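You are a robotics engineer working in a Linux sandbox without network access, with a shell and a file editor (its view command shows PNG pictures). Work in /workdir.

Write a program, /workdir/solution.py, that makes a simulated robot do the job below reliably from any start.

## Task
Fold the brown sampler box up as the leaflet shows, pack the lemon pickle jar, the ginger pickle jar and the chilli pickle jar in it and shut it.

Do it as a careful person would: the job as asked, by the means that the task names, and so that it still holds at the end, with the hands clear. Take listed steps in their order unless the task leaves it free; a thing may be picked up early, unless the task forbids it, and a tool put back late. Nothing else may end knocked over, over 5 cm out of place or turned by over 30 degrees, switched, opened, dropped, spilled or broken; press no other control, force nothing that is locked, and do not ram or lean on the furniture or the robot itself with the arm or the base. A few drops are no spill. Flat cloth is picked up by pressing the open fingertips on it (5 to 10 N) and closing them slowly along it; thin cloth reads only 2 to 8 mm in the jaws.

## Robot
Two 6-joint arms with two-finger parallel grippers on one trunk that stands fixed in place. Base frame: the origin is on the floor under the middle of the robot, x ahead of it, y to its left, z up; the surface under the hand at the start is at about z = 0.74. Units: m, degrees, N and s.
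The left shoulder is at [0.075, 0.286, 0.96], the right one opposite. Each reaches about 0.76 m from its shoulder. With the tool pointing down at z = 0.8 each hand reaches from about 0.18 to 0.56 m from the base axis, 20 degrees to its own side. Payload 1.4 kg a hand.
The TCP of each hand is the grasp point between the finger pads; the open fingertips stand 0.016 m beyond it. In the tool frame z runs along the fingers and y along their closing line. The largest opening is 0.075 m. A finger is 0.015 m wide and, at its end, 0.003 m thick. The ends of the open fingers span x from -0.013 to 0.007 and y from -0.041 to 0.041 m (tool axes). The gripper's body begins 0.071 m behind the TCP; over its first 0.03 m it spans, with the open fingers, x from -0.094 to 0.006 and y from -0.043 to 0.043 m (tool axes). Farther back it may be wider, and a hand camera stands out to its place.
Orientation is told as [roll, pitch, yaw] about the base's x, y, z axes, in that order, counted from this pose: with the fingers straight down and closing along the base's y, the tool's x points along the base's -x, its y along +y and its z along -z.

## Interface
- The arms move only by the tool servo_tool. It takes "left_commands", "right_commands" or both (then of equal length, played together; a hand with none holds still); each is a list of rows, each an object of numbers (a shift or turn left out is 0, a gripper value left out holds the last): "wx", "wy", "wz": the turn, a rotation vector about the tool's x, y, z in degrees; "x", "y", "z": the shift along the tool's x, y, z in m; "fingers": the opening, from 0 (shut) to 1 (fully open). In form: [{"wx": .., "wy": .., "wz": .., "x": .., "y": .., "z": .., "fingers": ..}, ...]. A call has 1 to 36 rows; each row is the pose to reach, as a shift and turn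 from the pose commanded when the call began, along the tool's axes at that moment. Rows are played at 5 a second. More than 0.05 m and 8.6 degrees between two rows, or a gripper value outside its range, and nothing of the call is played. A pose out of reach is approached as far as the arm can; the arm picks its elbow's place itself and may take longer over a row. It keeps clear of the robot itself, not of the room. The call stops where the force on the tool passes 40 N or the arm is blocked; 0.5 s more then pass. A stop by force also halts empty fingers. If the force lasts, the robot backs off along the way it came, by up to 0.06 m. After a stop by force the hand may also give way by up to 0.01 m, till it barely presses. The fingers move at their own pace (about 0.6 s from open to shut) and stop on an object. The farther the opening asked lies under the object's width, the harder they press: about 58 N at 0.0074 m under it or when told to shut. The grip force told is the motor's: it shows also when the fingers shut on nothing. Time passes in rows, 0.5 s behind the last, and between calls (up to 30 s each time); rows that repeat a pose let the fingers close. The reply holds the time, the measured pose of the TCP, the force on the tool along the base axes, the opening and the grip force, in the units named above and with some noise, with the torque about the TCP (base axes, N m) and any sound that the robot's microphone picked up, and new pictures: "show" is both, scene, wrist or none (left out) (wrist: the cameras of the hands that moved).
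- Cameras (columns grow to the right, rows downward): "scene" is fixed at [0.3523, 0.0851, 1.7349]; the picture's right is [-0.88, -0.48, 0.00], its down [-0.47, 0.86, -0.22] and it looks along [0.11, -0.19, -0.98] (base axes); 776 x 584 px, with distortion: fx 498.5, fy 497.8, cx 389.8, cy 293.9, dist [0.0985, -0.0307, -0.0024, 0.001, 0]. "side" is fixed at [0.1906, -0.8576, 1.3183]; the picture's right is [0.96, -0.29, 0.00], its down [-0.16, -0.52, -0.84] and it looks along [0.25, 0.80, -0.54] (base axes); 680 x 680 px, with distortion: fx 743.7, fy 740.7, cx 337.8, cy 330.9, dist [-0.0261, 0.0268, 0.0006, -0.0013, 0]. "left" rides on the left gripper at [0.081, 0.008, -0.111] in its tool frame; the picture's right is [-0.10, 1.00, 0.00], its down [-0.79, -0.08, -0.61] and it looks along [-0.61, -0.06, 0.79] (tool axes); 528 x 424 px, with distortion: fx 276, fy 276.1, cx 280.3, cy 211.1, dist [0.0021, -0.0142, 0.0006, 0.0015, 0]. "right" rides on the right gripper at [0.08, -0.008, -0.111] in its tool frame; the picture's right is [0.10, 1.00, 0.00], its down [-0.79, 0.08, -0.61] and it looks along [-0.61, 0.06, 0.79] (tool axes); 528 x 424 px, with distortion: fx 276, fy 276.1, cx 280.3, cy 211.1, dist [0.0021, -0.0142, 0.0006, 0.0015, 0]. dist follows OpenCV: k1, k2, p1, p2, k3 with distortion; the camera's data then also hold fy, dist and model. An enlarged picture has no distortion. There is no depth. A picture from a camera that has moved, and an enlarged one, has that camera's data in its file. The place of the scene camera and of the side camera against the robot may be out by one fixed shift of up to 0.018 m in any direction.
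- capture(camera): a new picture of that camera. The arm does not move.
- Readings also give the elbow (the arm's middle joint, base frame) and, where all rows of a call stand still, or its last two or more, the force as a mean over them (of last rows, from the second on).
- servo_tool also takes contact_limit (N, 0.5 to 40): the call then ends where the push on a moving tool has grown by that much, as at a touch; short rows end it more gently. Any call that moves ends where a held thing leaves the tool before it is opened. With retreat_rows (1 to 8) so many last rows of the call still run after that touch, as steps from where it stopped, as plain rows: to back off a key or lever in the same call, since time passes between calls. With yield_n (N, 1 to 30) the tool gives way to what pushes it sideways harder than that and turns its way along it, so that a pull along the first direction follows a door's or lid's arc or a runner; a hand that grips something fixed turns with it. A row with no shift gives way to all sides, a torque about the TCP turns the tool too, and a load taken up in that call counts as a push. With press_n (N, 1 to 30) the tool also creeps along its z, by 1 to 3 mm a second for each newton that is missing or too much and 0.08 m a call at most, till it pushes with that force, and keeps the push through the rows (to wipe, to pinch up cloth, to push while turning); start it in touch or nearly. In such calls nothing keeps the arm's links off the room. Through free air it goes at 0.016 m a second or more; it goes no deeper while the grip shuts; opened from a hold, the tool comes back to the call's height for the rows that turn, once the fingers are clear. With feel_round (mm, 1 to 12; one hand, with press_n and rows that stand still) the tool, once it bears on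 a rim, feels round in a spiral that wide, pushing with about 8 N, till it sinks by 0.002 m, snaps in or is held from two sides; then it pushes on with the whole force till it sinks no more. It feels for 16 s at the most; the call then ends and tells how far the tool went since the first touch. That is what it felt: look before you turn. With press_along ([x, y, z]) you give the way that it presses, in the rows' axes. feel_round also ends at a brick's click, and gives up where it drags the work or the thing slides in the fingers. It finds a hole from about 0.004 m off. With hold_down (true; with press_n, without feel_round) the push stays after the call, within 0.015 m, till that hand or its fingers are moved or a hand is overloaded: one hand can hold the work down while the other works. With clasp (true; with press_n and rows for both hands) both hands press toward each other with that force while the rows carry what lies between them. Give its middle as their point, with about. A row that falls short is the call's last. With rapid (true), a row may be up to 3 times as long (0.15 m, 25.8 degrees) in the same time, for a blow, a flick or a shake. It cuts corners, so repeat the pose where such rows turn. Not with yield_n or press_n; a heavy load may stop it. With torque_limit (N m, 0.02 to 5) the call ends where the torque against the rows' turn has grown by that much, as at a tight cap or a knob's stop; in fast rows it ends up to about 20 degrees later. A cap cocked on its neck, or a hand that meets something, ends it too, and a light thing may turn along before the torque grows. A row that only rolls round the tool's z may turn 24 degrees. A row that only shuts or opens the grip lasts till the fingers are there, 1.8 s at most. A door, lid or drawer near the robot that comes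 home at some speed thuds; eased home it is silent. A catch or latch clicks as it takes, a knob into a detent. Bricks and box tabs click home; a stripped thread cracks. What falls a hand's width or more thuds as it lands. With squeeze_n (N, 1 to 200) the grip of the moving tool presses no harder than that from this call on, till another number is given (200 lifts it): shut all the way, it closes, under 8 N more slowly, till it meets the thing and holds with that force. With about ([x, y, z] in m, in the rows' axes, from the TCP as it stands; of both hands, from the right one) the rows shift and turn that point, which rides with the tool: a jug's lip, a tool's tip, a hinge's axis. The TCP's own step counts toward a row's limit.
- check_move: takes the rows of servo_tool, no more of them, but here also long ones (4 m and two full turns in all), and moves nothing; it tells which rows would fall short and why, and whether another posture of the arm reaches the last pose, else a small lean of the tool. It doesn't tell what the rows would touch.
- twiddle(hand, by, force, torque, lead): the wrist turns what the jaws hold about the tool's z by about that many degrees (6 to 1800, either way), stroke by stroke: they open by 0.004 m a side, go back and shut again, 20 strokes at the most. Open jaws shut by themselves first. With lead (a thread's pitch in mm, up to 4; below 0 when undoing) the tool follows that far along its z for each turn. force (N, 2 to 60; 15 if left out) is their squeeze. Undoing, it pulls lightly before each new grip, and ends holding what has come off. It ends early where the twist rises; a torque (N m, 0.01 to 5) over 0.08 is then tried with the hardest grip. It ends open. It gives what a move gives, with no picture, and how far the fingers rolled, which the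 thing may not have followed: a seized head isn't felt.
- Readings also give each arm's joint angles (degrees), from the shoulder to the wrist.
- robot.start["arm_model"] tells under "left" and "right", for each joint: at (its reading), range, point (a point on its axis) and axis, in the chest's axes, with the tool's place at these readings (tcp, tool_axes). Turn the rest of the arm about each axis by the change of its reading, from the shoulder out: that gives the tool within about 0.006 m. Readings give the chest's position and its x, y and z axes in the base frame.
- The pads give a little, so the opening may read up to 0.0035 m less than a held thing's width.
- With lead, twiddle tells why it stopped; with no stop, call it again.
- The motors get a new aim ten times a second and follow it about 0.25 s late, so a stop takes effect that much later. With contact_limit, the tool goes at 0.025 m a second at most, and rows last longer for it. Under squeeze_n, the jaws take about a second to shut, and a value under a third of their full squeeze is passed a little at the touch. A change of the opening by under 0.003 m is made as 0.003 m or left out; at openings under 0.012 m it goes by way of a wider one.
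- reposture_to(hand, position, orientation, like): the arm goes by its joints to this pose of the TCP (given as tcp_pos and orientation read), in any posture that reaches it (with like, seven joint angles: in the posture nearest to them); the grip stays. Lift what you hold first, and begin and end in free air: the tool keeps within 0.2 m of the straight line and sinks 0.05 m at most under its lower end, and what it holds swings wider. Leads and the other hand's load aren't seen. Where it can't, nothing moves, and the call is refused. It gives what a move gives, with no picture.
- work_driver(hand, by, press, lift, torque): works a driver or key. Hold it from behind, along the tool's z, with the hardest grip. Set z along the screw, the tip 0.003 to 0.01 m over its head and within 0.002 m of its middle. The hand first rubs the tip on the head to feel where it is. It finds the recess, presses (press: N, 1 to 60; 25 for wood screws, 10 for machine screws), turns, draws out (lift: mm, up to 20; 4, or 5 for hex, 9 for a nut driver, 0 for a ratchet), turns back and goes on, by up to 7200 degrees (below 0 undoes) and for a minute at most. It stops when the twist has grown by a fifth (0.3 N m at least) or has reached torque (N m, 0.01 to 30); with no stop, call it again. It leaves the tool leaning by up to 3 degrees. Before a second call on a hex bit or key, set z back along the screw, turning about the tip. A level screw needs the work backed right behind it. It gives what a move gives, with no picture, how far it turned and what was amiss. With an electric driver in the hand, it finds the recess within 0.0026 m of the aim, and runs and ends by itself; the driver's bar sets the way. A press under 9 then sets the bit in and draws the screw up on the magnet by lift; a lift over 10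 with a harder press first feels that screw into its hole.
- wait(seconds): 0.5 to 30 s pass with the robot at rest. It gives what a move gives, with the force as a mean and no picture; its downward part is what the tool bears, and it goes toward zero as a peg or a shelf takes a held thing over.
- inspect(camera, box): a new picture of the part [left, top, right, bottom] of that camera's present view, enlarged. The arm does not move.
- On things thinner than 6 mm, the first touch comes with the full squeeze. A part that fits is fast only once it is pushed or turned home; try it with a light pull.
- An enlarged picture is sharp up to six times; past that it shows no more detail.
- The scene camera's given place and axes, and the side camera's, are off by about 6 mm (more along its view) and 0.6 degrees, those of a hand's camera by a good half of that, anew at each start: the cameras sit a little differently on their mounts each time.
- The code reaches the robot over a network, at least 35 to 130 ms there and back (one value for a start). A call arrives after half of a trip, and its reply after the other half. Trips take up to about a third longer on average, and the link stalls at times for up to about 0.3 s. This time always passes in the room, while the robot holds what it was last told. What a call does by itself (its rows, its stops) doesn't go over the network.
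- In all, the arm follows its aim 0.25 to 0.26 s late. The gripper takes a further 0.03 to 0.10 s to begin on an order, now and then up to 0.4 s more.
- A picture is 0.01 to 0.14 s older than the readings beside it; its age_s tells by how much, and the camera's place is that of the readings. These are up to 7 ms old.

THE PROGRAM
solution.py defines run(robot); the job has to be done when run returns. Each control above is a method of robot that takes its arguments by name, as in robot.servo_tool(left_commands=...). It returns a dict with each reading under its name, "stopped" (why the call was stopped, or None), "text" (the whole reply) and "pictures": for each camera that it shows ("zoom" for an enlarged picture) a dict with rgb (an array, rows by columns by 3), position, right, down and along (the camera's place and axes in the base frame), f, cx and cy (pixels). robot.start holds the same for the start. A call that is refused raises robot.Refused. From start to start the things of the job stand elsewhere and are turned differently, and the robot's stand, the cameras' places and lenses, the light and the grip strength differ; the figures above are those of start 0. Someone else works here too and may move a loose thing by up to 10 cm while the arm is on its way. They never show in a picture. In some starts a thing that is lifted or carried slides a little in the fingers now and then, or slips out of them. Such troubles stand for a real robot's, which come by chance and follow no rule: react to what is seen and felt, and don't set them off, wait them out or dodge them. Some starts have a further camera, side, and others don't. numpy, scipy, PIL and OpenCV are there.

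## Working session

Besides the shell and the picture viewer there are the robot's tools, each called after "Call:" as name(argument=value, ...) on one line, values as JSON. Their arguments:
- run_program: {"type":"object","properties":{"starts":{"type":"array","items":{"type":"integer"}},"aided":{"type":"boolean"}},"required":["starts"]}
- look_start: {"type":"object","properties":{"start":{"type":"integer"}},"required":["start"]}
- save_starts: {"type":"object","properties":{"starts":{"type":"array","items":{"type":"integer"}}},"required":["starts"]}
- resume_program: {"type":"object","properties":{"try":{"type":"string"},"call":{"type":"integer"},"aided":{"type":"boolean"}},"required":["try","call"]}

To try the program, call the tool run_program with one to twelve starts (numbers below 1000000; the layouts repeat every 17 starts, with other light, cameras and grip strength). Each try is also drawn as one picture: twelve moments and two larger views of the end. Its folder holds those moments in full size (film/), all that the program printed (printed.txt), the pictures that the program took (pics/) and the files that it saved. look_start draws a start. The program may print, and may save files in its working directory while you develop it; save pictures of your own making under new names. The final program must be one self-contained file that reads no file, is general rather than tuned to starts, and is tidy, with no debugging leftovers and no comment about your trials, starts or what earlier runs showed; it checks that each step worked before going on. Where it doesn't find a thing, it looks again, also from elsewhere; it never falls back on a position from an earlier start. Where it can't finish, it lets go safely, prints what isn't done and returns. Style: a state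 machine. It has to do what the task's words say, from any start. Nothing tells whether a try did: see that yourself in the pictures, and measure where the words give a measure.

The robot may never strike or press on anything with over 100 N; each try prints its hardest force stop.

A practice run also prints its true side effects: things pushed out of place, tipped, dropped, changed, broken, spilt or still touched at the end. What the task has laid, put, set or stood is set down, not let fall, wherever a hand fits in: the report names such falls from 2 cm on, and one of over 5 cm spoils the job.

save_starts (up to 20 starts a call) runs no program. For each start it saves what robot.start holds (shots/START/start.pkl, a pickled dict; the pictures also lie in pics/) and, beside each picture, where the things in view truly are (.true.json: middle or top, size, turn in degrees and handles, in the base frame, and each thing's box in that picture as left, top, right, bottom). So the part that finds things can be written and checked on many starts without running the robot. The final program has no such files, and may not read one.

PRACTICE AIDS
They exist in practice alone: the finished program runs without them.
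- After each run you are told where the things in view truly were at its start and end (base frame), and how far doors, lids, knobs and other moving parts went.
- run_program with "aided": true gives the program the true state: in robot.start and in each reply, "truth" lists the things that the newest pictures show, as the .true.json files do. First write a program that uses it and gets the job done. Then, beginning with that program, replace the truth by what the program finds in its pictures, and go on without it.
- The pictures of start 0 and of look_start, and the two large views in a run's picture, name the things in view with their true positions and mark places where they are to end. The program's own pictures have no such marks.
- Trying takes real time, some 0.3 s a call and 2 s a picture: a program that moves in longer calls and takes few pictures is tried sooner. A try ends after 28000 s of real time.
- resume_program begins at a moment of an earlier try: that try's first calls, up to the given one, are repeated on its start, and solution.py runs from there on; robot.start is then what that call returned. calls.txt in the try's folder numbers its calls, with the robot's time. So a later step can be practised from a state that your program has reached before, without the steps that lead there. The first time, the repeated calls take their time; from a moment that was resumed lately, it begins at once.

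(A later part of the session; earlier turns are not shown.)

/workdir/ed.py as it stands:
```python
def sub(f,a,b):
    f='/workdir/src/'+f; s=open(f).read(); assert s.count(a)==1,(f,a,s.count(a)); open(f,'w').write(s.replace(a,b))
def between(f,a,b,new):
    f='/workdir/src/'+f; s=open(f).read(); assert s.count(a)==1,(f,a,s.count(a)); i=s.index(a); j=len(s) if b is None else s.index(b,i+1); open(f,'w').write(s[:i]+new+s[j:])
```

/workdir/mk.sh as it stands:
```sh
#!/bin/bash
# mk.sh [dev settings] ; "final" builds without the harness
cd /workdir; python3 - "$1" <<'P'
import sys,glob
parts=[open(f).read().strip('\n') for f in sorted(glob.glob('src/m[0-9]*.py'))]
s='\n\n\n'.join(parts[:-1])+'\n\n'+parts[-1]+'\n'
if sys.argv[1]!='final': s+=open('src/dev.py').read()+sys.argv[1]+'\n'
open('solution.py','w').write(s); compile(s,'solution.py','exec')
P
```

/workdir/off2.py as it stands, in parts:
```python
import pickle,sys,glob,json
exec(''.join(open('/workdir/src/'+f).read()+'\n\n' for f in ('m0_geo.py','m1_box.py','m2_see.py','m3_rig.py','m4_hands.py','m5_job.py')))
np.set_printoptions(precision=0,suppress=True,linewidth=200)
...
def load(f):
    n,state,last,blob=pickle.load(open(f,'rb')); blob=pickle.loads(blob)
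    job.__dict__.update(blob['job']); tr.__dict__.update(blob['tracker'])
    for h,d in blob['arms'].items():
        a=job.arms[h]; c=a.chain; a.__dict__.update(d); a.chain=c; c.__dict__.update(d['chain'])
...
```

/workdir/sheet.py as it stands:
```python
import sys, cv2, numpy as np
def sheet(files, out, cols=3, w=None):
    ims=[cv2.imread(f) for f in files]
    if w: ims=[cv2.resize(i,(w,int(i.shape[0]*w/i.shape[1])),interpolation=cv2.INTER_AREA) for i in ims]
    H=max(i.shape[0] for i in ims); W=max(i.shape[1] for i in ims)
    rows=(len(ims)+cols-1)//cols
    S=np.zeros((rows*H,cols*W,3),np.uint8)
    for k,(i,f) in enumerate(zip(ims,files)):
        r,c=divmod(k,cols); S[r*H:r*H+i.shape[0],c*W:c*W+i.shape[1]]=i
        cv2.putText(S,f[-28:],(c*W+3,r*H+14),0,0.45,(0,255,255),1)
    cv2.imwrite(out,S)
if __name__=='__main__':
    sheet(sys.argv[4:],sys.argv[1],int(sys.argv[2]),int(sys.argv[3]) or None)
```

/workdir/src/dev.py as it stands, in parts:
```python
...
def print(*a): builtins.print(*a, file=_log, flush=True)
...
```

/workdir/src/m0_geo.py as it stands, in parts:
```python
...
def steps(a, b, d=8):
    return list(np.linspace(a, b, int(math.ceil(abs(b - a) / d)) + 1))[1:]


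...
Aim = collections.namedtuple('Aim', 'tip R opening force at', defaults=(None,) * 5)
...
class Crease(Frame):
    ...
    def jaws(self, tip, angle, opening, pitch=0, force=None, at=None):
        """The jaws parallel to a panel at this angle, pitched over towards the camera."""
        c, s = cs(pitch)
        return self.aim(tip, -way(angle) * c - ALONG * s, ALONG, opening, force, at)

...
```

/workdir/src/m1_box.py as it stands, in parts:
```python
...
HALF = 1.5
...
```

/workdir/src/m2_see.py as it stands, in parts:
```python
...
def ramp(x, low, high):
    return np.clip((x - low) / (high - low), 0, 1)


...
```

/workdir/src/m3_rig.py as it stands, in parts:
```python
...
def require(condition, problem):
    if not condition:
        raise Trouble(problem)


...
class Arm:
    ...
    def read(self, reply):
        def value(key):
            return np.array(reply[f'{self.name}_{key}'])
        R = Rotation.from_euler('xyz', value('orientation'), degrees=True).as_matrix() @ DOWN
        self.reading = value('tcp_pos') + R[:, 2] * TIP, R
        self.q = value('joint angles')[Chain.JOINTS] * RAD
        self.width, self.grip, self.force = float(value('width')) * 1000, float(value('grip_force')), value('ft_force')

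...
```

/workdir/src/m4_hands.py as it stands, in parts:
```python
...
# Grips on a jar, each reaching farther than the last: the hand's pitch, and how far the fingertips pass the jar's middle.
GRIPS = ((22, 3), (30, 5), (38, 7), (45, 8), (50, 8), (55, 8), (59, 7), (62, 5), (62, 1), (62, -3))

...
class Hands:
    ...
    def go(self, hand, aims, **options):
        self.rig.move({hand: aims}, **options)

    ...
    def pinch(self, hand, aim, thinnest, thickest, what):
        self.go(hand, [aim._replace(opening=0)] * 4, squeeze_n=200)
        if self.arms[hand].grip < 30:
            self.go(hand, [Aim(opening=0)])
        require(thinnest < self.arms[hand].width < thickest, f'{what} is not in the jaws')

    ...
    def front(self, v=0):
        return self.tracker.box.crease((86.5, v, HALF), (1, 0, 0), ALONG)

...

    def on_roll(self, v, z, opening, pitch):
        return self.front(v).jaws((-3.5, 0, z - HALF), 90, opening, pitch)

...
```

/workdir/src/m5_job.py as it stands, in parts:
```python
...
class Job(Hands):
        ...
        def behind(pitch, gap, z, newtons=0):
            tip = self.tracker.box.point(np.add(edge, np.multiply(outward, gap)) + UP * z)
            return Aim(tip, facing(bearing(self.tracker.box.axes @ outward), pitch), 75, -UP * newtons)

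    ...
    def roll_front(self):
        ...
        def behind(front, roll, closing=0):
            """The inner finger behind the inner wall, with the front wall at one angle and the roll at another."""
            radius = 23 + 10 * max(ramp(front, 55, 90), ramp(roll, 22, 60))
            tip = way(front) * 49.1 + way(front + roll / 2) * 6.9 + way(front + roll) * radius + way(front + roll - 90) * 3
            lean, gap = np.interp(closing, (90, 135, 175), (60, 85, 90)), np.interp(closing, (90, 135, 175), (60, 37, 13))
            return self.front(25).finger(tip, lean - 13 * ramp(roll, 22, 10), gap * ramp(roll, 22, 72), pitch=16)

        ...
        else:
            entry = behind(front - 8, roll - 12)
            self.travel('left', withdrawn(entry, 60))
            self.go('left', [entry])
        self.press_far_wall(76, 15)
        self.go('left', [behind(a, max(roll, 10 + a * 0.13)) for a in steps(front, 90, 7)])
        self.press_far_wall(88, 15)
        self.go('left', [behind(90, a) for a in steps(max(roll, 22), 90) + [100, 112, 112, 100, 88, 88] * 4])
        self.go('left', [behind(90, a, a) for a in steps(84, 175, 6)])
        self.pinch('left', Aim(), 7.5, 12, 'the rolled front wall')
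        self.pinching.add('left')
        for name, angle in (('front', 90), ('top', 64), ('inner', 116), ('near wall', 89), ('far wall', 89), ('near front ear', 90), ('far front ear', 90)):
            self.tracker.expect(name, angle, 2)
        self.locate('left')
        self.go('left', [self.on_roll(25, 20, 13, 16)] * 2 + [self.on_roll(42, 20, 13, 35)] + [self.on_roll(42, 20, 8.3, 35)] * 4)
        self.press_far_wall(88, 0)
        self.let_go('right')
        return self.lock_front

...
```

```bash
cd /workdir && cat src/m2_see.py; cat br.py go.sh x6.py; cat runs/104_start27/log.txt | tail -30
```

```text
# ---------------------------------------------------------------- seeing

LIDS = {'lemon': (0.22, 1.3, 0.75), 'ginger': (0.59, 0.82, 0.38), 'chilli': (1.05, 0.18, 0.05)}
LID_HEIGHT = TABLE + 0.0365


class Picture:
    """An undistorted picture with its camera data and the colour features that tell card from the rest."""

    def __init__(self, data):
        rgb = data['rgb']
        self.f, self.centre = data['f'], np.array([data['cx'], data['cy']])
        if 'dist' in data:
            K = np.array([[self.f, 0, data['cx']], [0, data.get('fy', self.f), data['cy']], [0, 0, 1]])
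            plain = K.copy()
            plain[1, 1] = self.f
            rgb = cv2.undistort(np.maximum(rgb, 1), K, np.array(data['dist'], float), None, plain)
        self.rgb = rgb
        self.position = np.array(data['position'], float)
        u, _, v = np.linalg.svd(np.stack([data['right'], data['down'], data['along']], 1))
        self.axes = u @ v
        r, g, b = np.log(cv2.GaussianBlur(rgb.astype(np.float32), (0, 0), 0.7) + 6).transpose(2, 0, 1)
        self.warmth, self.redness, self.light = g - b + 0.3 * (r - g), r - g, (r + g) / 2
        self.hidden = cv2.dilate((rgb.max(2) == 0).astype(np.float32), np.ones((5, 5)))

    def pixels(self, X):
        return X[..., :2] / np.maximum(X[..., 2:], 1e-3) * self.f + self.centre

    def hide(self, corners, margin):
        """Leaves out the part of the picture that a convex body covers; its corners are in the camera's axes."""
        a, b = corners[corners[:, 2] > 0.02][:, None], corners[corners[:, 2] <= 0.02][None]
        if len(a):
            cut = a + (b - a) * (a[..., 2:] - 0.02) / (a[..., 2:] - b[..., 2:])
            uv = self.pixels(np.vstack([a[:, 0], cut.reshape(-1, 3)]))
            hull = cv2.convexHull(np.round(np.clip(uv, -9000, 9000)).astype(np.int32))
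            cv2.fillConvexPoly(self.hidden, hull, 1)
            cv2.polylines(self.hidden, [hull], True, 1, 2 * margin + 1)

    def hide_balls(self, centres, radii):
        for X, r in zip(centres, radii):
            if X[2] > r:
                size = r * self.f * np.linalg.norm(X) / X[2] ** 2
                cv2.circle(self.hidden, tuple(np.round(self.pixels(X)).astype(int).tolist()), int(size) + 1, 1, -1)

    def lid_colour(self, jar):
        """How like the colour of this jar's lid each pixel is. Gloss pales a lid, but leaves its hue."""
        redness, yellowness, true_hue = LIDS[jar]
        r, g, b = cv2.GaussianBlur(self.rgb.astype(np.float32), (0, 0), 0.7).transpose(2, 0, 1)
        hue = (g - b) / np.maximum(r - b, 1)
        away = np.hypot(self.redness - redness, self.warmth - 0.3 * self.redness - yellowness)
        like = ramp(away, 0.55, 0.35) * ramp(r - b, 45, 60) * ramp(np.abs(hue - true_hue), 0.19, 0.14)
        like *= ramp(self.light - cv2.dilate(self.light * (like > 0.5), np.ones((31, 31))), -0.65, -0.45)
        share = cv2.blur(like, (51, 51)) + 1e-4
        lid_hue, lid_chroma, lid_light = (cv2.blur(layer * like, (51, 51)) / share for layer in (hue, r - b, self.light))
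        gloss = ramp(np.abs(hue - lid_hue), 0.14, 0.09) * ramp((r - b) / (lid_chroma + 1), 0.35, 0.5) * ramp(self.light - lid_light, 0, 0.1)
        return np.maximum(like, gloss * ramp(share, 0.01, 0.03))

    def sample(self, layer, uv, outside=0):
        uv = uv.astype(np.float32)
        return cv2.remap(layer, uv[..., 0], uv[..., 1], cv2.INTER_LINEAR, None, cv2.BORDER_CONSTANT, outside)

    def cuts(self, uv, normal, reach):
        """Warmth, light and cover along the normals through these points."""
        grid = uv[:, None] + np.arange(-reach - 4, reach + 5)[None, :, None] * normal[:, None]
        along = (normal[:, ::-1] * [1, -1])[:, None]
        warmth, light = (np.mean([self.sample(layer, grid + k * along) for k in (-3, -1.5, 0, 1.5, 3)], 0)
                         for layer in (self.warmth, self.light))
        return warmth, light, np.maximum(self.sample(self.hidden, grid + 2 * along, 1), self.sample(self.hidden, grid - 2 * along, 1))


def at(cut, k):
    return cut[:, 4 + k:cut.shape[1] - 4 + k]


def drop(cut):
    return (at(cut, -1) + at(cut, -2) - at(cut, 1) - at(cut, 2)) / 2


def ramp(x, low, high):
    return np.clip((x - low) / (high - low), 0, 1)


def thinned(strength):
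    peak = cv2.dilate(strength.astype(np.float32), np.ones((1, 5)))
    return strength ** 4 / np.maximum(peak, 1e-3) ** 3 / np.maximum(peak, 1) / 2


def card_edges(picture, uv, normal, tags, reach):
    """How much each offset along the normals looks like an edge of card, and which points are in sight."""
    warmth, light, hidden = picture.cuts(uv, normal, reach)
    inside = warmth[:, :reach + 2][hidden[:, :reach + 2] < 0.1]
    warmth = warmth - (np.percentile(inside, 65) if len(inside) else 0)
    card = ramp(np.abs(at(warmth, -3) + at(warmth, -4)) / 2, 0.2, 0.11)
    rim = np.maximum(drop(warmth) - 0.03, 0) / 0.1 + ramp(drop(light), 0.15, 0.6) * 0.6
    rim *= 0.3 + 0.7 * np.maximum(ramp(np.minimum(at(warmth, 3), at(warmth, 4)), -0.06, -0.14), ramp(at(light, -3) - at(light, 3), 0.5, 0.8))
    shade = np.abs(drop(light) - (at(light, -4) - at(light, -2) + at(light, 2) - at(light, 4)) * 0.4)
    seen = np.maximum(at(hidden, -3), at(hidden, 3)) < 0.1
    return thinned(np.where(tags[:, 1:], np.maximum(shade - 0.03, 0) / 0.15, rim) * card * seen), seen[:, reach]


def align(edges, A, start, scatter, weight):
    """The whitened state z that best lays the points on their edges, when they move by A @ z pixels."""
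    reach = edges.shape[1] // 2
    t, rows = np.arange(-reach, reach + 1), np.arange(len(A))
    Z = np.vstack([start, start + np.random.default_rng(0).normal(size=(1500, len(start))) * scatter])

    def blurred(table, sigma):
        return table @ np.exp(-0.5 * ((t[:, None] - t[None]) / sigma) ** 2)

    def look_up(table, Z):
        k = np.clip((Z - start) @ A.T + reach, 0, 2 * reach - 1e-3)
        i = k.astype(int)
        return table[rows, i] * (1 - k + i) + table[rows, i + 1] * (k - i)

    def cost(mass, Z):
        return 0.5 * (Z ** 2).sum(1) - 2 * np.log(1 + np.minimum(look_up(mass, Z), 1.5) / 0.25) @ weight

    sigmas = [s for s in (7, 5, 3.5, 2.5) if s < reach / 3] + [1.8, 1.3, 1.3]
    for keep, sigma in zip([40, 40, 20, 20, 10, 10, 10], sigmas):
        mass, moment = blurred(edges, sigma), blurred(edges * t, sigma)
        Z = Z[np.argsort(cost(mass, Z))[:keep if scatter else 1]]
        for _ in range(3):
            m = look_up(mass, Z)
            w = 4 * weight * m / (m + 0.25) / sigma ** 2
            target = look_up(moment, Z) / (m + 1e-6) + A @ start
            H = (A.T * w[:, None]) @ A + np.eye(len(start))
            Z = np.linalg.solve(H, ((w * target) @ A)[..., None])[..., 0]
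    best = np.argmin(cost(mass, Z))
    return Z[best], H[best], np.minimum(look_up(mass, Z)[best] * 1.5, 1)


def fit_outline(picture, x0, P, outline, score, guess=None):
    """Updates the state (x0, P) so that a model's outline lies on the picture's edges.

    outline(x) gives a function from the state to points in the camera's axes, the ways along and
    across the edge at each point, their weights and their tags; score rates offsets across the edges."""
    values, vectors = np.linalg.eigh(P)
    L = vectors[:, values > 1e-13] * np.sqrt(values[values > 1e-13])
    z = np.zeros(L.shape[1]) if guess is None else np.linalg.lstsq(L, guess - x0, rcond=None)[0]
    for limit, scatter in ((48, 1.0), (20, 0.3), (7, 0.0)):
        x = x0 + L @ z
        points, along, across, weight, tags = outline(x)
        X = points(x)
        uv = picture.pixels(X)
        keep = (X[:, 2] > 0.03) & (uv > 0).all(1) & (uv < picture.rgb.shape[1::-1]).all(1)
        if keep.sum() < 12:
            return None
        uv, tags = uv[keep], tags[keep]
        along, across = (picture.pixels(X + d / 1000)[keep] - uv for d in (along, across))
        normal = unit(along)[:, ::-1] * [1, -1]
        normal *= np.sign((normal * across).sum(1) + 1e-9)[:, None]
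        moved = np.array([picture.pixels(points(x + d)[keep]) - uv for d in np.eye(len(x)) * 1e-5])
        A = (moved * normal).sum(2).T / 1e-5 @ L
        reach = int(np.clip(3 * np.percentile(np.linalg.norm(A, axis=1), 95) + 4, 7, limit))
        edges, seen = score(picture, uv, normal, tags, reach)
        weight = weight[keep] * np.minimum(1, np.linalg.norm(along, axis=1) * 0.8)
        z, H, support = align(edges, A, z, scatter, weight)
    return dict(x=x0 + L @ z, P=L @ np.linalg.inv(H) @ L.T, surprise=z @ z,
                tags=tags[seen], support=support[seen], weight=weight[seen], uv=uv[seen])


def hand_pieces(opening):
    """Corners of the two fingers and the body, in the tool's axes, from the point between the fingertips."""
    finger = np.array([(7, 0, 1), (-14, 0, 1), (7, 4, 1), (7, 25, -58), (7, 27, -78), (7, 0, -88), (-84, 0, -78), (-84, 14, -88)])
    finger = finger + [0, opening / 2, 0]
    body = np.array(list(itertools.product((-94, 14), (-60, 60), (-80, -200))))
    return finger / 1000, finger * [1, -1, 1] / 1000, body / 1000


def finger_outline():
    """Points on the outline of the open fingers as their own camera sees it, with the ways along and across."""
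    corners = np.array([(5, 58, -51), (5, 51.6, -36), (5, 45.8, -21), (7, 40.5, 0),
                        (7, 39.2, 0), (-14.4, 39.2, -3), (-24.3, 39.2, -16), (-38.1, 39.2, -38)])
    ways = [(0, 1, 0)] * 3 + [(0, 0, 1)] + [(0, -1, 0)] * 3
    rows = np.array([(a + (b - a) * (k + 0.5) / n, unit(b - a), way)
                     for a, b, n, way in zip(corners, corners[1:], (5, 5, 7, 1, 0, 6, 6), ways) for k in range(n)])
    return np.vstack([rows, rows * [1, -1, 1]]).transpose(1, 0, 2)


def finger_edges(picture, uv, normal, tags, reach):
    light = picture.cuts(uv, normal, reach)[1]
    return thinned(np.maximum(-drop(light) - 0.05, 0) / 0.25 * ramp(at(light, -3), 4.5, 4.1)), np.ones(len(uv), bool)


def fit_mount(picture, position, axes):
    """The camera's true place and axes on its hand, from where its picture shows the open fingers."""
    X, along, across = finger_outline()

    def outline(_):
        return (lambda x: (X / 1000 - position - x[:3]) @ turn(x[3:]) @ axes,
                along @ axes, across @ axes, np.full(len(X), 0.5), np.arange(len(X)))

    fit = fit_outline(picture, np.zeros(6), np.diag([0.003] * 3 + [0.3 * RAD] * 3) ** 2, outline, finger_edges)
    return position + fit['x'][:3], turn(fit['x'][3:]) @ axes, fit['support'].mean()


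def box_outline(edges, place):
    """The outline function of the box, where place(x) gives its crease angles and its pose in the camera."""
    def outline(x):
        angles, R, t = place(x)
        panel, flat, along, across, backed = edges.visible(angles, -R.T @ t * 1000)

        def points(x):
            angles, R, t = place(x)
            Rs, ts = unfold(angles)
            return (np.einsum('nij,nj->ni', Rs[panel], flat) + ts[panel]) @ R.T / 1000 + t

        return points, along @ R.T, across @ R.T, np.where(backed, 0.08, 0.2), np.stack([panel, backed], 1)
    return outline


def spot_lid(picture, eye, jar):
    """The middle of a jar's lid and how well its patch of colour fits, or None. eye is the camera's frame."""
    mask = cv2.morphologyEx((picture.lid_colour(jar) > 0.5).astype(np.uint8), cv2.MORPH_CLOSE, np.ones((3, 3)))
    rim = np.array([(22 * cs(a)[0], 22 * cs(a)[1], z) for a in range(0, 360, 15) for z in (-3.5, 3.5)]) / 1000
    best = None
    for contour in cv2.findContours(mask, cv2.RETR_EXTERNAL, cv2.CHAIN_APPROX_NONE)[0]:
        hull = cv2.convexHull(contour).astype(np.float32)
        m = cv2.moments(hull)
        if m['m00'] < 40:
            continue
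        ray = eye.axes @ np.r_[(np.array([m['m10'], m['m01']]) / m['m00'] - picture.centre) / picture.f, 1]
        place = eye.origin + ray * (LID_HEIGHT - eye.origin[2]) / min(ray[2], -0.05)
        if place[0] - place[1] < 0.15 or np.linalg.norm(place[:2] - (0.5, 0)) > 0.45:
            continue
        model = cv2.convexHull(picture.pixels(eye.local(place + rim) / 1000).astype(np.float32))
        common = cv2.intersectConvexConvex(hull, model)[0]
        fit = common / (m['m00'] + cv2.contourArea(model) - common) * (cv2.contourArea(contour) / m['m00']) ** 0.5
        if fit > (best[1] if best else 0.5):
            best = place, fit
    return best


def spot_box(picture, eye, surface, centre, headings):
    """The likeliest places and headings of a box with these surface points, by its brown shape in a picture."""
    cell = 0.005
    ticks = np.arange(-120, 121) * cell
    grid = np.stack(np.meshgrid(centre[0] + ticks, centre[1] + ticks, TABLE), -1)[:, :, 0]
    uv = picture.pixels(eye.local(grid) / 1000)
    seen = 1 - picture.sample(picture.hidden, uv, 1)
    warmth, redness, light = (picture.sample(layer, uv) for layer in (picture.warmth, picture.redness, picture.light))
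    near = (seen > 0.5) & (np.linalg.norm(grid[..., :2] - centre[:2], axis=2) < 0.3)
    table, bright = np.percentile(warmth[near], 15), np.percentile(light[near], 60)
    card = ramp(warmth - table, 0.17, 0.27) * ramp(redness, 0.5, 0.4) * ramp(light - bright, -1.0, -0.7)
    found = []
    for heading in headings:
        X = lying(*centre[:2], heading).point(surface)
        X = eye.origin + (X - eye.origin) * (TABLE - eye.origin[2]) / (X[:, 2:] - eye.origin[2])
        ij = np.clip(np.round((X[:, :2] - centre[:2]) / cell).astype(int) + 80, 0, 160)
        shape = np.zeros((161, 161), np.uint8)
        shape[ij[:, 1], ij[:, 0]] = 1
        shape = cv2.morphologyEx(shape, cv2.MORPH_CLOSE, np.ones((3, 3)))
        template = 2.0 * shape - cv2.dilate(shape, np.ones((11, 11)))
        score = cv2.filter2D((2 * card - 1) * seen, -1, template, borderType=cv2.BORDER_CONSTANT) * (near | (seen <= 0.5))
        best = np.unravel_index(np.argmax(score), score.shape)
        found.append((score[best], *grid[best][:2], heading))
    return [place[1:] for place in sorted(found, reverse=True)[:4]]
import sys,glob,re,time
n=sys.argv[1] if len(sys.argv)>1 else sorted(glob.glob('/workdir/runs/*'))[-1].split('/')[-1][:3]; ctx=int(sys.argv[2]) if len(sys.argv)>2 else 2
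AB=dict(survey='su',clear_table='ct',side_walls='',pull_blank='PULL',claw_wall='c',pinch_wall='p',bend_wall='b',back_ears='be',front_ears='fe',roll_front='ro',lock_front='lo',back_wall='bw',crease_lid='cl',wings='wi',flap='fl',pack='pa',lower_lid='ll',tuck_flap='tf',press_lid='pl',inspect='in',recover='REC')
for d in sorted(glob.glob('/workdir/runs/%s_*'%n)):
    try: L=open(d+'/log.txt').read().split('\n')
    except OSError: print(d,'no log'); continue
    st=int(d.split('start')[1]); S=[]
    for l in L:
        m=re.match(r'== (\w+) call (\d+)',l)
        if m and AB.get(m[1],m[1]): S.append(AB.get(m[1],m[1])+(m[2] if m[1] not in('claw_wall','pinch_wall') else ''))
    print('##',d.split('/')[-1],'L%d'%(st%17),' '.join(S),[l for l in L if l.startswith('END')])
    show=set()
    for i,l in enumerate(L):
        if l.startswith('TROUBLE'): show|=set(range(i-ctx,i+2))
        if l.startswith(('   !','Trace','The box','Not done',' File','  File')) and 'heard: click' not in l or 'Error' in l: show.add(i)
    for i in sorted(show):
        if 0<=i<len(L) and not L[i].startswith('=='): print(L[i][:210])
print(time.strftime('%H:%M'))
cd /workdir; for d in $(ls -d runs/* | tail -${1:-1}); do echo "#### $d"; cat $d/log.txt | cut -c1-230; done; date
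def exp(self):
    self.find_jars(LIDS); tr = self.tracker; arm = self.arms['left']; sh = arm.chain.points[0]
    jar = max(LIDS, key=lambda j: min(np.linalg.norm((tr.jar(j) - a.chain.points[0])[:2]) for a in self.arms.values()))
    def show(w):
        self.rig.view('scene'); t = self.rig.robot.truth.get(jar + ' pickle jar')
        if t: print(w, 'true d', round(np.linalg.norm(np.array(t['centre'][:2]) - sh[:2]) * 1000), np.array(t['centre']) * 1000, t['tilt'], 'tip d', round(np.linalg.norm((arm.pose.tip - sh)[:2]) * 1000), round(arm.pose.tip[2] * 1000 - 740), np.degrees(arm.q), arm.force)
        else: print(w, 'unseen tip d', round(np.linalg.norm((arm.pose.tip - sh)[:2]) * 1000), round(arm.pose.tip[2] * 1000 - 740))
    move = self.plan_move('ginger', [(np.array([x, y, TABLE]), None) for x, y in ((.52, .25), (.5, .25), (.48, .17))])
    if self.pick('ginger', move): self.set_down('ginger', move)
    self.look_at_jar('left', jar); show('start')
    def pose(d, lateral, z, side=-1, pitch=72, n=0):
        heading = az + lateral / 1000 / d0 / RAD
        return Aim(np.r_[sh[:2], TABLE + z / 1000] + rot(UP, heading)[:, 0] * d, frame(facing(heading, pitch)[:, 2], rot(UP, heading)[:, 1] * side), 0, -UP * n)
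    def reach(z, side=-1):
        return next(d for d in np.arange(d0 + .016, .7, -.001) if arm.solve(pose(d, 0, z, side))[1] > 2)
    az, d0 = arm.radial(tr.jar(jar)), np.linalg.norm((tr.jar(jar) - sh)[:2]); d = reach(44); print('d0', d0 * 1000, 'reach', d * 1000)
    self.travel('left', pose(d - .01, 0, 70)); self.go('left', [pose(d, 0, z) for z in (65, 55, 50, 46, 43)] + [pose(d, 0, 42, n=n) for n in (2, 3, 3)]); show('pressed')
    for k in (1, 2, 3): self.go('left', [pose(d - .008 * k, 0, 42, n=3)], pace=.1); show('drag')
    self.go('left', [pose(d - .024, 0, 80)]); self.look_at_jar('left', jar); show('after top')
    for side in (-1, 1, -1):
        az, d0 = arm.radial(tr.jar(jar)), np.linalg.norm((tr.jar(jar) - sh)[:2]); d = reach(24, side); print('d0', d0 * 1000, 'reach', d * 1000)
        self.travel('left', pose(d - .005, -42 * side, 70, side)); self.go('left', [pose(d, -42 * side, 40, side), pose(d, -42 * side, 24, side), pose(d, -28 * side, 24, side)], pace=.3); show('beside')
        back = min(max(d - d0, 0) * 1.2, .018)
        self.go('left', [pose(d - back * k, (-28 + 40 * k) * side, 24, side) for k in (.25, .5, .75, 1)], pace=.2); show('pushed')
        self.go('left', [pose(d - back, 0, 24, side), pose(d - back - .01, 0, 75, side)]); tr.put_jar(jar, np.r_[sh[:2], 0] + rot(UP, az + side * 3)[:, 0] * d0, 15); self.look_at_jar('left', jar); show('after side')
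    self.rest_both()
Job.exp = exp; Job.clear_table = lambda self: self.exp; STATES.append('exp'); RECOVER = False
== side_walls call 55 t136 cpu11
== claw_wall call 55 t136 cpu11
  a17 R claw_wall:1471 0:2.9/0.79 [Fwa 29] Fwa=28+1 box(397 -51 55 t0)
== claw_wall call 64 t166 cpu13
  a19 R claw_wall:1471 0:2.6/0.67 [Fwa 54] Fwa=57-3 Nwa=85-1 box(402 -55 55 t0) err(1 -4 -0.6)
== claw_wall call 72 t183 cpu14
== pinch_wall call 74 t185 cpu14
  a21 R pinch_wall:1482 0:2.3/0.58 15:2.3/0.58 Fwa=87-3 err(2 -0 -0.1)
  a22 SR carry<pinch_wall:1483 0:16.2/0.83 Fwa=88-5 box(399 -53 55 t0)
== bend_wall call 81 t193 cpu16
  a24 RS bend_wall:1498 0:17.6/0.66 [Fwa 70] Fwa=85-14 FFea=-9+9 FBea=-9+9 box(398 -57 55 t0)
== side_walls call 86 t215 cpu17
== back_ears call 86 t215 cpu17
  a26 L approach<hold_down:1127 0:2.7/0.65 15:2.7/0.64
  a27 R approach<fold_ear:1530 0:2.9/0.57 15:3.0/0.57
  a28 RS fold_ear:1533 0:23.1/0.69 [NBea 91] Fwa=85-5 Nwa=75-2 NBea=91+1 err(4 -0 0.2)
  a30 R approach<fold_ear:1530 0:5.5/0.63 15:5.5/0.63
  a31 RS fold_ear:1533 0:20.8/0.71 [FBea 92] Fwa=74-4 FBea=90+2 box(402 -59 56 t0)
== front_ears call 101 t257 cpu26
  a33 R approach<take_far_wall:1152 0:8.0/0.64 15:8.3/0.65
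  a34 L approach<fold_ear:1530 0:1.4/0.59 15:1.3/0.59 Fwa=85-1 box(407 -61 56 t0) err(-1 2 -0.2)
  a35 LS fold_ear:1533 0:17.0/0.76 [NFea 81] Fwa=85-5 NFea=80+1 err(3 -1 -0.5)
  a37 L approach<fold_ear:1530 0:1.8/0.63 15:2.3/0.64
  a38 LS fold_ear:1533 0:12.4/0.65 15:12.4/0.65 [FFea 88] Fwa=85-0 FFea=92-4 FBea=90-1
== roll_front call 118 t299 cpu36
  a40 SR carry<roll_front:1609 0:15.1/0.73 bac=2-2 Fwa=86-5 FBea=90-4 box(345 -120 53 t2) err(0 -1 0.2)
  a45 L approach<get_under_front:1592 0:3.3/0.65 15:2.7/0.61 Fwa=86-2 Nwa=86-9
TROUBLE the rolled front wall is not in the jaws [('roll_front', 1623), ('pinch', 1119)]
  a46-48  fro=89-90 top=77-78 inn=91-91 bac=0-0 Fwa=88-0 Nwa=89-11 NFea=90-7 box(340 -128 54 t0) err(5 6 -0.9)
END call 139 t347 cpu44
```

```bash
cd /workdir && tail -22 runs/104_start27/trace.txt; python3 sheet.py v/a.png 3 528 runs/104_start27/a046.png runs/104_start27/a047.png runs/104_start27/a048.png; ls runs | tail -12; cat runs/104_start27/calls.txt | tail -22 | cut -c1-200
```

```text
103 travel<approach:1109 r tip[ -45. -114.   83.] F[-3.  4.  0.] |5| w40.0 g0
105 take_far_wall<front_ears:1521 r tip[-45. -90.  16.] F[-5.  4.  1.] |6| w40.0 g0
106 pinch<take_far_wall:1155 r tip[-44. -89.  16.] F[-1.  1.  2.] |2| w2.2 g54
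107 press_far_wall<front_ears:1522 r tip[-47. -86.  15.] F[ 2. -3. 15.] |15| w2.2 g54
108 travel<approach:1109 l tip[123. 120.  65.] F[0. 1. 3.] |3| w0.0 g42
110 fold_ear:1531 l tip[56. 93. 80.] F[-1. -2. -1.] |3| w40.9 g0
113 travel<approach:1109 l tip[ 129. -113.   80.] F[-2. 12.  0.] |12| w0.0 g32
115 fold_ear:1531 l tip[ 54. -47.  88.] F[-0.  5. -0.] |5| w0.0 g33
118 press_far_wall<front_ears:1525 r tip[-44. -83.  17.] F[-2.  3.  4.] |5| w2.2 g54
119 carry<roll_front:1609 r tip[-132.  -62.   18.] F[ 4. -1. 11.] |12| w2.2 g54
122 travel<approach:1109 l tip[ 45. 109.  69.] F[-0. -3. -1.] |4| w0.0 g32
125 get_under_front:1590 l tip[ 44. 110.  67.] F[ 1.  0. -2.] |3| w0.0 g32
126 travel<approach:1109 l tip[205.  22.  69.] F[-3.  4.  1.] |5| w0.0 g32
128 get_under_front:1594 r tip[-53. -81.  38.] F[-1.  3. -0.] |3| w2.2 g54
129 get_under_front:1595 l tip[170.  22.   6.] F[ 4. -4. -2.] |6| w0.0 g32
130 get_under_front:1596 r tip[-53. -81.  25.] F[ 1. -2. -2.] |2| w2.2 g54
131 press_far_wall<roll_front:1618 r tip[-55. -85.  13.] F[-5.  1. 15.] |16| w2.2 g54
132 roll_front:1619 l tip[82. 21. 85.] F[ 3. -5. -1.] |6| w0.0 g32
133 press_far_wall<roll_front:1620 r tip[-56. -80.  14.] F[-3. -3. 17.] |18| w2.2 g54
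134 roll_front:1621 l tip[71. 20. 45.] F[0. 0. 0.] |1| w60.3 g0
135 roll_front:1622 l tip[72. 19. 24.] F[ 0.  3. 10.] |11| w15.2 g26
136 pinch<roll_front:1623 l tip[71. 19. 24.] F[ 1.  4. 11.] |12| w13.9 g54
099_start20
099_start22
099_start27
099_start31
100_start31
101_start31
102_start31
103_start13
103_start20
103_start22
103_start27
104_start27
117 299.3 s servo_tool
118 301.5 s servo_tool
119 301.6 s inspect
120 301.8 s capture
121 308.3 s servo_tool
122 308.4 s capture
123 309.1 s inspect
124 316.9 s servo_tool
125 323.2 s servo_tool
126 323.3 s capture
127 325.5 s servo_tool
128 327.0 s servo_tool
129 328.2 s servo_tool
130 329.6 s servo_tool
131 332.8 s servo_tool
132 334.2 s servo_tool
133 341.5 s servo_tool
134 345.4 s servo_tool
135 346.9 s servo_tool
136 347.1 s inspect
137 347.2 s capture
138 347.4 s capture
```

View /workdir/v/a.png

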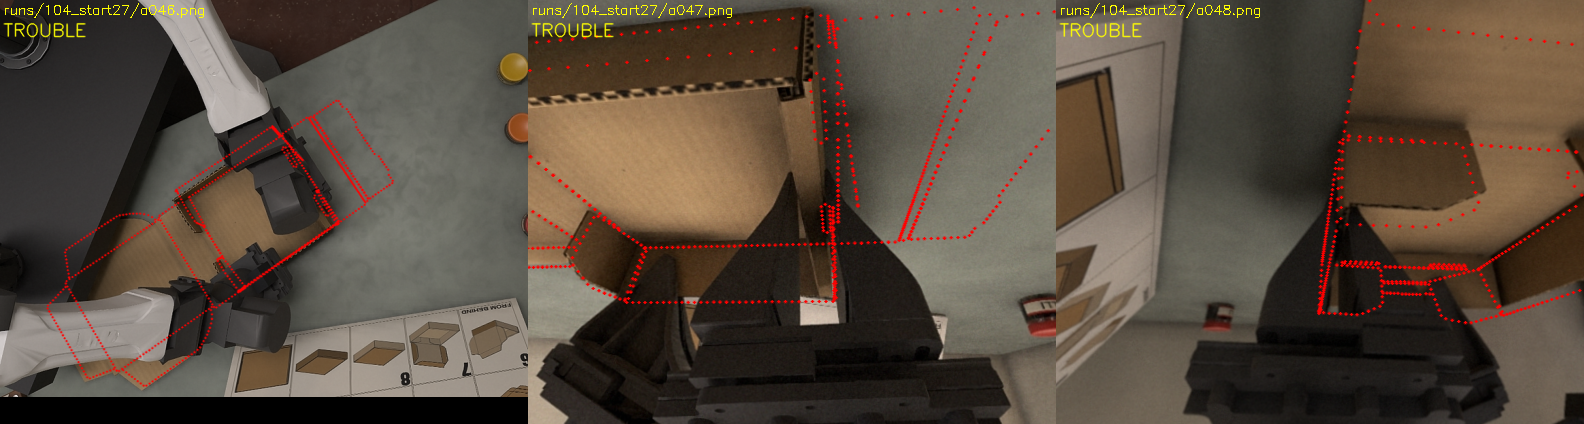

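```bash
cd /workdir && cat > e.py <<'E'
exec(open('/workdir/ed.py').read())
sub('m5_job.py', """            radius = 23 + 10 * max(ramp(front, 55, 90), ramp(roll, 22, 60))
""", """            radius = 23 + 10 * max(ramp(front, 55, 90), ramp(roll, 22, 60)) + 8 * ramp(roll, 130, 155)
""")
sub('m5_job.py', """np.interp(closing, (90, 135, 175), (60, 85, 90)), np.interp(closing, (90, 135, 175), (60, 37, 13))""",
 """np.interp(closing, (90, 135, 158), (60, 85, 91)), np.interp(closing, (90, 135, 158), (60, 41, 28))""")
sub('m5_job.py', """        self.go('left', [behind(90, a, a) for a in steps(84, 175, 6)])
        self.pinch('left', Aim(), 7.5, 12, 'the rolled front wall')
        self.pinching.add('left')
""", """        self.go('left', [behind(90, a, a) for a in steps(84, 152, 6)])
        for _ in range(3):
            if self.arms['left'].width > 10.8:
                self.go('left', [behind(90, 158, 158)] * 3 + [self.on_roll(25, z, opening, 16, lean) for z, opening, lean in ((10, 18, 90), (11, 10, 88))]
                        + [self.on_roll(25, 12, 0, 16, 87)] * 4)
        require(7.5 < self.arms['left'].width < 11.5, 'the front wall does not roll shut')
        self.pinching.add('left')
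""")
sub('m4_hands.py', """    def on_roll(self, v, z, opening, pitch):
        return self.front(v).jaws((-3.5, 0, z - HALF), 90, opening, pitch)""", """    def on_roll(self, v, z, opening, pitch, lean=90):
        return self.front(v).jaws((-3.5, 0, z - HALF), lean, opening, pitch)""")
sub('m4_hands.py', "(59, 7), (62, 5), (62, 1), (62, -3))", "(59, 7), (59, 3))")
E
python3 e.py && ./mk.sh "WATCH={'roll_front':'','lock_front':''};FROM='roll_front';RECOVER=True"
```

```text
(no output)
```

Call:
resume_program(try="104_start27", call=118, aided=true)

```text
start 27: the program ran to its end; ended at 476 s after 98 calls; force stops 0; side effects: sampler front is still touched; sampler inner is still touched; sampler right dust is still touched; picture: runs/105_start27/film.png
truly, at the start (base frame, m): brown sampler box middle [0.443, 0.019, 0.741], turned 140.0 degrees; lemon pickle jar middle [0.639, 0.212, 0.76], turned -66.0 degrees; brown sampler box inside top [0.442, 0.018, 0.743], turned 140.0 degrees; ginger pickle jar middle [0.679, 0.127, 0.76], turned 172.0 degrees; chilli pickle jar middle [0.747, -0.003, 0.76], turned -141.0 degrees; brown sampler box back wall middle [0.372, -0.067, 0.741], turned to -0.0 degrees (shut 90.0, open 0.0); brown sampler box lid middle [0.305, -0.148, 0.741], turned to 0.0 degrees (shut 90.0, open 0.0); brown sampler box right front ear middle [0.434, 0.173, 0.741], turned to -0.0 degrees (shut 90.0, open 0.0); brown sampler box right back ear middle [0.291, 0.001, 0.741], turned to 0.0 degrees (shut 90.0, open 0.0); brown sampler box right lid wing middle [0.229, -0.089, 0.741], turned to 0.0 degrees (shut 90.0, open 0.0); brown sampler box right side middle [0.362, 0.087, 0.741], turned to 0.0 degrees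 (shut 90.0, open 0.0); brown sampler box left lid wing middle [0.377, -0.212, 0.741], turned to 0.0 degrees (shut 90.0, open 0.0); brown sampler box left back ear middle [0.454, -0.134, 0.741], turned to 0.0 degrees (shut 90.0, open 0.0); brown sampler box lid flap middle [0.24, -0.226, 0.741], turned to 0.0 degrees (shut 90.0, open 0.0); brown sampler box front wall middle [0.514, 0.105, 0.741], turned to -0.0 degrees (shut 90.0, open 0.0); brown sampler box wall top middle [0.532, 0.126, 0.741], turned to -0.0 degrees (shut 90.0, open 0.0)
truly, at the end (base frame, m): brown sampler box middle [0.276, 0.218, 0.882], turned -175.0 degrees; lemon pickle jar middle [0.639, 0.212, 0.76], turned -66.0 degrees; brown sampler box inside top [0.276, 0.216, 0.883], turned -175.0 degrees; ginger pickle jar middle [0.679, 0.127, 0.76], turned 172.0 degrees; chilli pickle jar middle [0.747, -0.003, 0.76], turned -141.0 degrees; brown sampler box wall top middle [0.288, 0.269, 0.967], turned to 57.5 degrees (shut 90.0, open 0.0); brown sampler box front wall middle [0.283, 0.283, 0.946], turned to 87.8 degrees (shut 90.0, open 0.0); brown sampler box inner wall middle [0.284, 0.266, 0.944], turned to 95.9 degrees (shut 90.0, open 0.0); brown sampler box right front ear middle [0.231, 0.274, 0.955], turned to 89.4 degrees (shut 90.0, open 0.0); brown sampler box left front ear middle [0.335, 0.284, 0.934], turned to 89.4 degrees (shut 90.0, open 0.0); brown sampler box right side middle [0.201, 0.199, 0.92], turned to 88.0 degrees (shut 90.0, open 0.0); brown sampler box left side middle [0.362, 0.214, 0.887], turned to 88.0 degrees (shut 90.0, open 0.0); brown sampler box right back ear middle [0.227, 0.128, 0.875], turned to 89.3 degrees (shut 90.0, open 0.0); brown sampler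 box left back ear middle [0.337, 0.126, 0.845], turned to 58.8 degrees (shut 90.0, open 0.0); brown sampler box back wall middle [0.274, 0.121, 0.828], turned to -1.8 degrees (shut 90.0, open 0.0); brown sampler box lid middle [0.276, 0.022, 0.792], turned to 14.3 degrees (shut 90.0, open 0.0)
truly, parts that move: brown sampler box back wall turns from 90 (shut) to 0 (open) degrees: -0 at the start, -2 to 8.1 on the way, -1.8 at the end; brown sampler box lid turns from 90 (shut) to 0 (open) degrees: 0 at the start, -0.3 to 17 on the way, 14.3 at the end; brown sampler box right front ear turns from 90 (shut) to 0 (open) degrees: -0 at the start, -20.5 to 90 on the way, 89.4 at the end; brown sampler box right back ear turns from 90 (shut) to 0 (open) degrees: 0 at the start, -20.4 to 152.4 on the way, 89.3 at the end; brown sampler box right lid wing turns from 90 (shut) to 0 (open) degrees: 0 at the start, 0 to 0.5 on the way, 0.5 at the end; brown sampler box right side turns from 90 (shut) to 0 (open) degrees: 0 at the start, 0 to 143.4 on the way, 88 at the end; brown sampler box left lid wing turns from 90 (shut) to 0 (open) degrees: 0 at the start, 0 to 0.6 on the way, 0.6 at the end; brown sampler box left back ear turns from 90 (shut) to 0 (open) degrees: 0 at the start, -21.3 to 90.3 on the way, 58.8 at the end
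```

```bash
cd /workdir && ./go.sh
```

```text
#### runs/105_start27
resumed 0.0956 /workdir/runs/104_start27/snap118.pkl
== roll_front call 118 t302 cpu1
    carry<roll_front:1609 r tip[-222.  -31.   20.] F[ 5. -2.  6.] w2.2 g54 
  a0 SR carry<roll_front:1609 0:0.0/0.00 15:0.0/0.00 0:0.0/0.00 0:5.4/0.77 0:0.0/0.00 0:5.5/0.76 0:10.1/0.63 bac=4-4 Fwa=85-6 FFea=92-3 FBea=90-1 Nwa=73-2 NBea=90-0 box(275 -173 51 t4) err(2 -2 0.3)
  a2 SL approach<get_under_front:1589 0:6.2/0.63 15:6.2/0.63 NFea=80+1
  a4 L approach<get_under_front:1589 0:6.2/0.63 15:6.2/0.63
   ! get_under_front:1590 left hand OOR: row 1 (row 1: the arm would meet the robot's body; short by 0.022 m and 0.0 degrees)
    get_under_front:1590 l tip[ 44. 110.  66.] F[ 1. -0.  0.] w0.0 g32 
TROUBLE a pose is out of reach [('roll_front', 1612), ('get_under_front', 1590), ('go', 1023)]
  a5-7 
roll_front: a pose is out of reach
== recover call 129 t318 cpu9
   ! free_hand:1938 right hand OOR: row 2 (row 2: the arm would meet the robot's body; short by 0.014 m and 1.0 degrees)
   ! free_hand:1938 left hand OOR: row 1 (row 1: joint 6 at its end (1 is at the shoulder); short by 0.011 m and 0.0 degrees)
  a8 S look_round:1973 0:19.7/0.81 [fro 14] [top -3] [inn -1] bac=-0+0 Fwa=82-3 FBea=57+26 NFea=80+6 NBea=90-6 box(293 -155 61 t0) err(5 -0 0.2)
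  a9 LS look_round:1977 0:24.1/0.77 [fro 5] [top -8] [inn -7] fro=0+5 top=-0-7 inn=0-8 FFea=91+5
== clear_table call 142 t346 cpu17
== roll_front call 143 t346 cpu18
  a12 R approach<take_far_wall:1152 0:6.8/0.68
    take_far_wall<roll_front:1608 r tip[-42. -87.  20.] F[-2. -1.  2.] w40.0 g0 
    pinch<take_far_wall:1155 r tip[-42. -85.  19.] F[-0. -2.  4.] w2.2 g54 
    carry<roll_front:1609 r tip[-10. -94.  19.] F[-4.  3.  7.] w2.2 g54 
  a13 SR carry<roll_front:1609 0:17.7/0.66 15:17.7/0.66 Fwa=79-4 box(329 -126 53 t0)
  a15 L approach<get_under_front:1589 0:3.4/0.82 NFea=80+3
    get_under_front:1590 l tip[ 46. 114.  66.] F[-1.  0. -3.] w0.0 g41 
  a16 L approach<get_under_front:1592 0:5.7/0.68 Nwa=86-11
    get_under_front:1594 r tip[-42. -83.  44.] F[ 3. -2. -3.] w2.2 g54 
    get_under_front:1595 l tip[172.  25.   6.] F[ 6. -4. -1.] w0.0 g41 
    get_under_front:1596 r tip[-43. -84.  30.] F[-2.  1.  1.] w2.2 g54 
    press_far_wall<roll_front:1618 r tip[-49. -85.  18.] F[-2.  1. 24.] w2.2 g54 
    roll_front:1619 l tip[82. 25. 85.] F[ 2. -4. -0.] w0.0 g40 
    press_far_wall<roll_front:1620 r tip[-49. -80.  19.] F[-4. -0. 26.] w2.2 g54 
    roll_front:1621 l tip[71. 23. 47.] F[ 1. -1.  1.] w60.1 g0 
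    roll_front:1622 l tip[68. 21. 22.] F[-1.  4.  4.] w31.5 g1 
    roll_front:1625 l tip[78. 21. 17.] F[-6. -5.  9.] w9.2 g53 
  a17 L roll_front:1631 0:3.5/0.63 15:2.8/0.59 fro=90+2 top=70-6 inn=110+6 Fwa=88-1 FFea=90+0 Nwa=88+0 NFea=90-3 box(326 -130 54 t0) err(8 4 -0.8)
    roll_front:1632 l tip[78. 28. 25.] F[ -3. -10.  -7.] w9.5 g21 
    press_far_wall<roll_front:1633 r tip[-44. -77.  20.] F[-1.  1.  8.] w2.2 g54 
    let_go<roll_front:1634 r tip[-54. -79.  91.] F[ 1. -1. -3.] w28.2 g0 
== lock_front call 168 t404 cpu23
  a18 R approach<lock_front:1645 0:4.7/0.83 box(319 -121 54 t2) err(11 -2 -0.3)
    lock_front:1647 r tip[ 82. -50.  54.] F[-2.  1. 17.] w0.0 g40 
    lock_front:1650 r tip[ 81. -50.  53.] F[ 2. -0. 24.] w0.0 g40 
   ! lock_front:1650 heard: click, click
    lock_front:1650 r tip[ 81. -49.  52.] F[ 1.  0. 26.] w0.0 g40 
    lock_front:1652 r tip[ 80. -49.  97.] F[ 4. -1. -2.] w0.0 g40 
    let_go<lock_front:1658 l tip[83. 43. 92.] F[ 0. -0. -0.] w28.2 g0 
== back_wall call 178 t422 cpu24
  a19 L approach<take_front_wall:1161 0:4.8/0.69 top=80-3 inn=99+3 FBea=57+22 NFea=90+0 err(8 2 0.1)
  a20 SL carry<back_wall:1687 0:17.3/0.52 15:17.3/0.52 box(405 -31 48 t0) err(5 -1 -0.2)
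  a22 SL back_wall:1694 0:17.0/0.53 15:16.8/0.53 [bac 12] fro=90-1 top=59+18 inn=120-18 bac=-2+13 FBea=59+19 box(424 -40 49 t1) err(7 -3 -1.4)
== crease_lid call 189 t441 cpu30
  a24 SL carry<crease_lid:1709 0:21.2/0.59 15:21.2/0.59 box(407 -28 60 t1)
   ! travel<approach:1109 right hand OOR: row 8 (row 8: the arm would meet the robot's body; short by 0.008 m and 5.0 degrees)
TROUBLE a pose is out of reach [('crease_lid', 1716), ('approach', 1109), ('travel', 1037), ('go', 1023)]
  a26-28  lid=14-14 box(409 -28 60 t24)
crease_lid: a pose is out of reach
== recover call 197 t453 cpu32
  a29 S look_round:1973 0:0.0/0.00 15:0.0/0.00 0:0.0/0.00 0:0.0/0.00 0:0.0/0.00 0:0.0/0.00 fro=88+2 inn=96+6 box(276 218 -265 t31) err(139 -248 324.2)
TROUBLE the box is not to be seen [('recover', 1965), ('look_round', 1973), ('locate', 2082), ('locate', 1091), ('search', 1062)]
  a30-32 
recover: the box is not to be seen
== recover call 211 t467 cpu36
  a33 S look_round:1973 0:0.0/0.00 15:0.0/0.00 0:0.0/0.00 0:0.0/0.00 0:0.0/0.00 0:0.0/0.00
TROUBLE the box is not to be seen [('recover', 1965), ('look_round', 1973), ('locate', 2082), ('locate', 1091), ('search', 1062)]
  a34-36 
END call 216 t467 cpu40
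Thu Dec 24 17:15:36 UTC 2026
```

```bash
cd /workdir && cat > rs.py <<'E'
import sys,re
d='/workdir/runs/'+sys.argv[1]
calls=[(int(l.split()[0]),float(l.split()[1])) for l in open(d+'/calls.txt') if l[:1].isdigit() or l.strip()[:1].isdigit()]
import pickle,glob
for f in sorted(glob.glob(d+'/snap*.pkl')):
    n,state,last,_=pickle.load(open(f,'rb'))
    c=[k for k,t in calls if abs(t-last['time'])<0.06]
    print(state,'log',n,'t',last['time'],'tool',c)
E
python3 rs.py 104_start27 | tail -3; ./mk.sh "WATCH={};RECOVER=True"
```

```text
back_ears log 86 t 214.9 tool [83]
front_ears log 101 t 257.4 tool [100]
roll_front log 118 t 299.3 tool [117]
```

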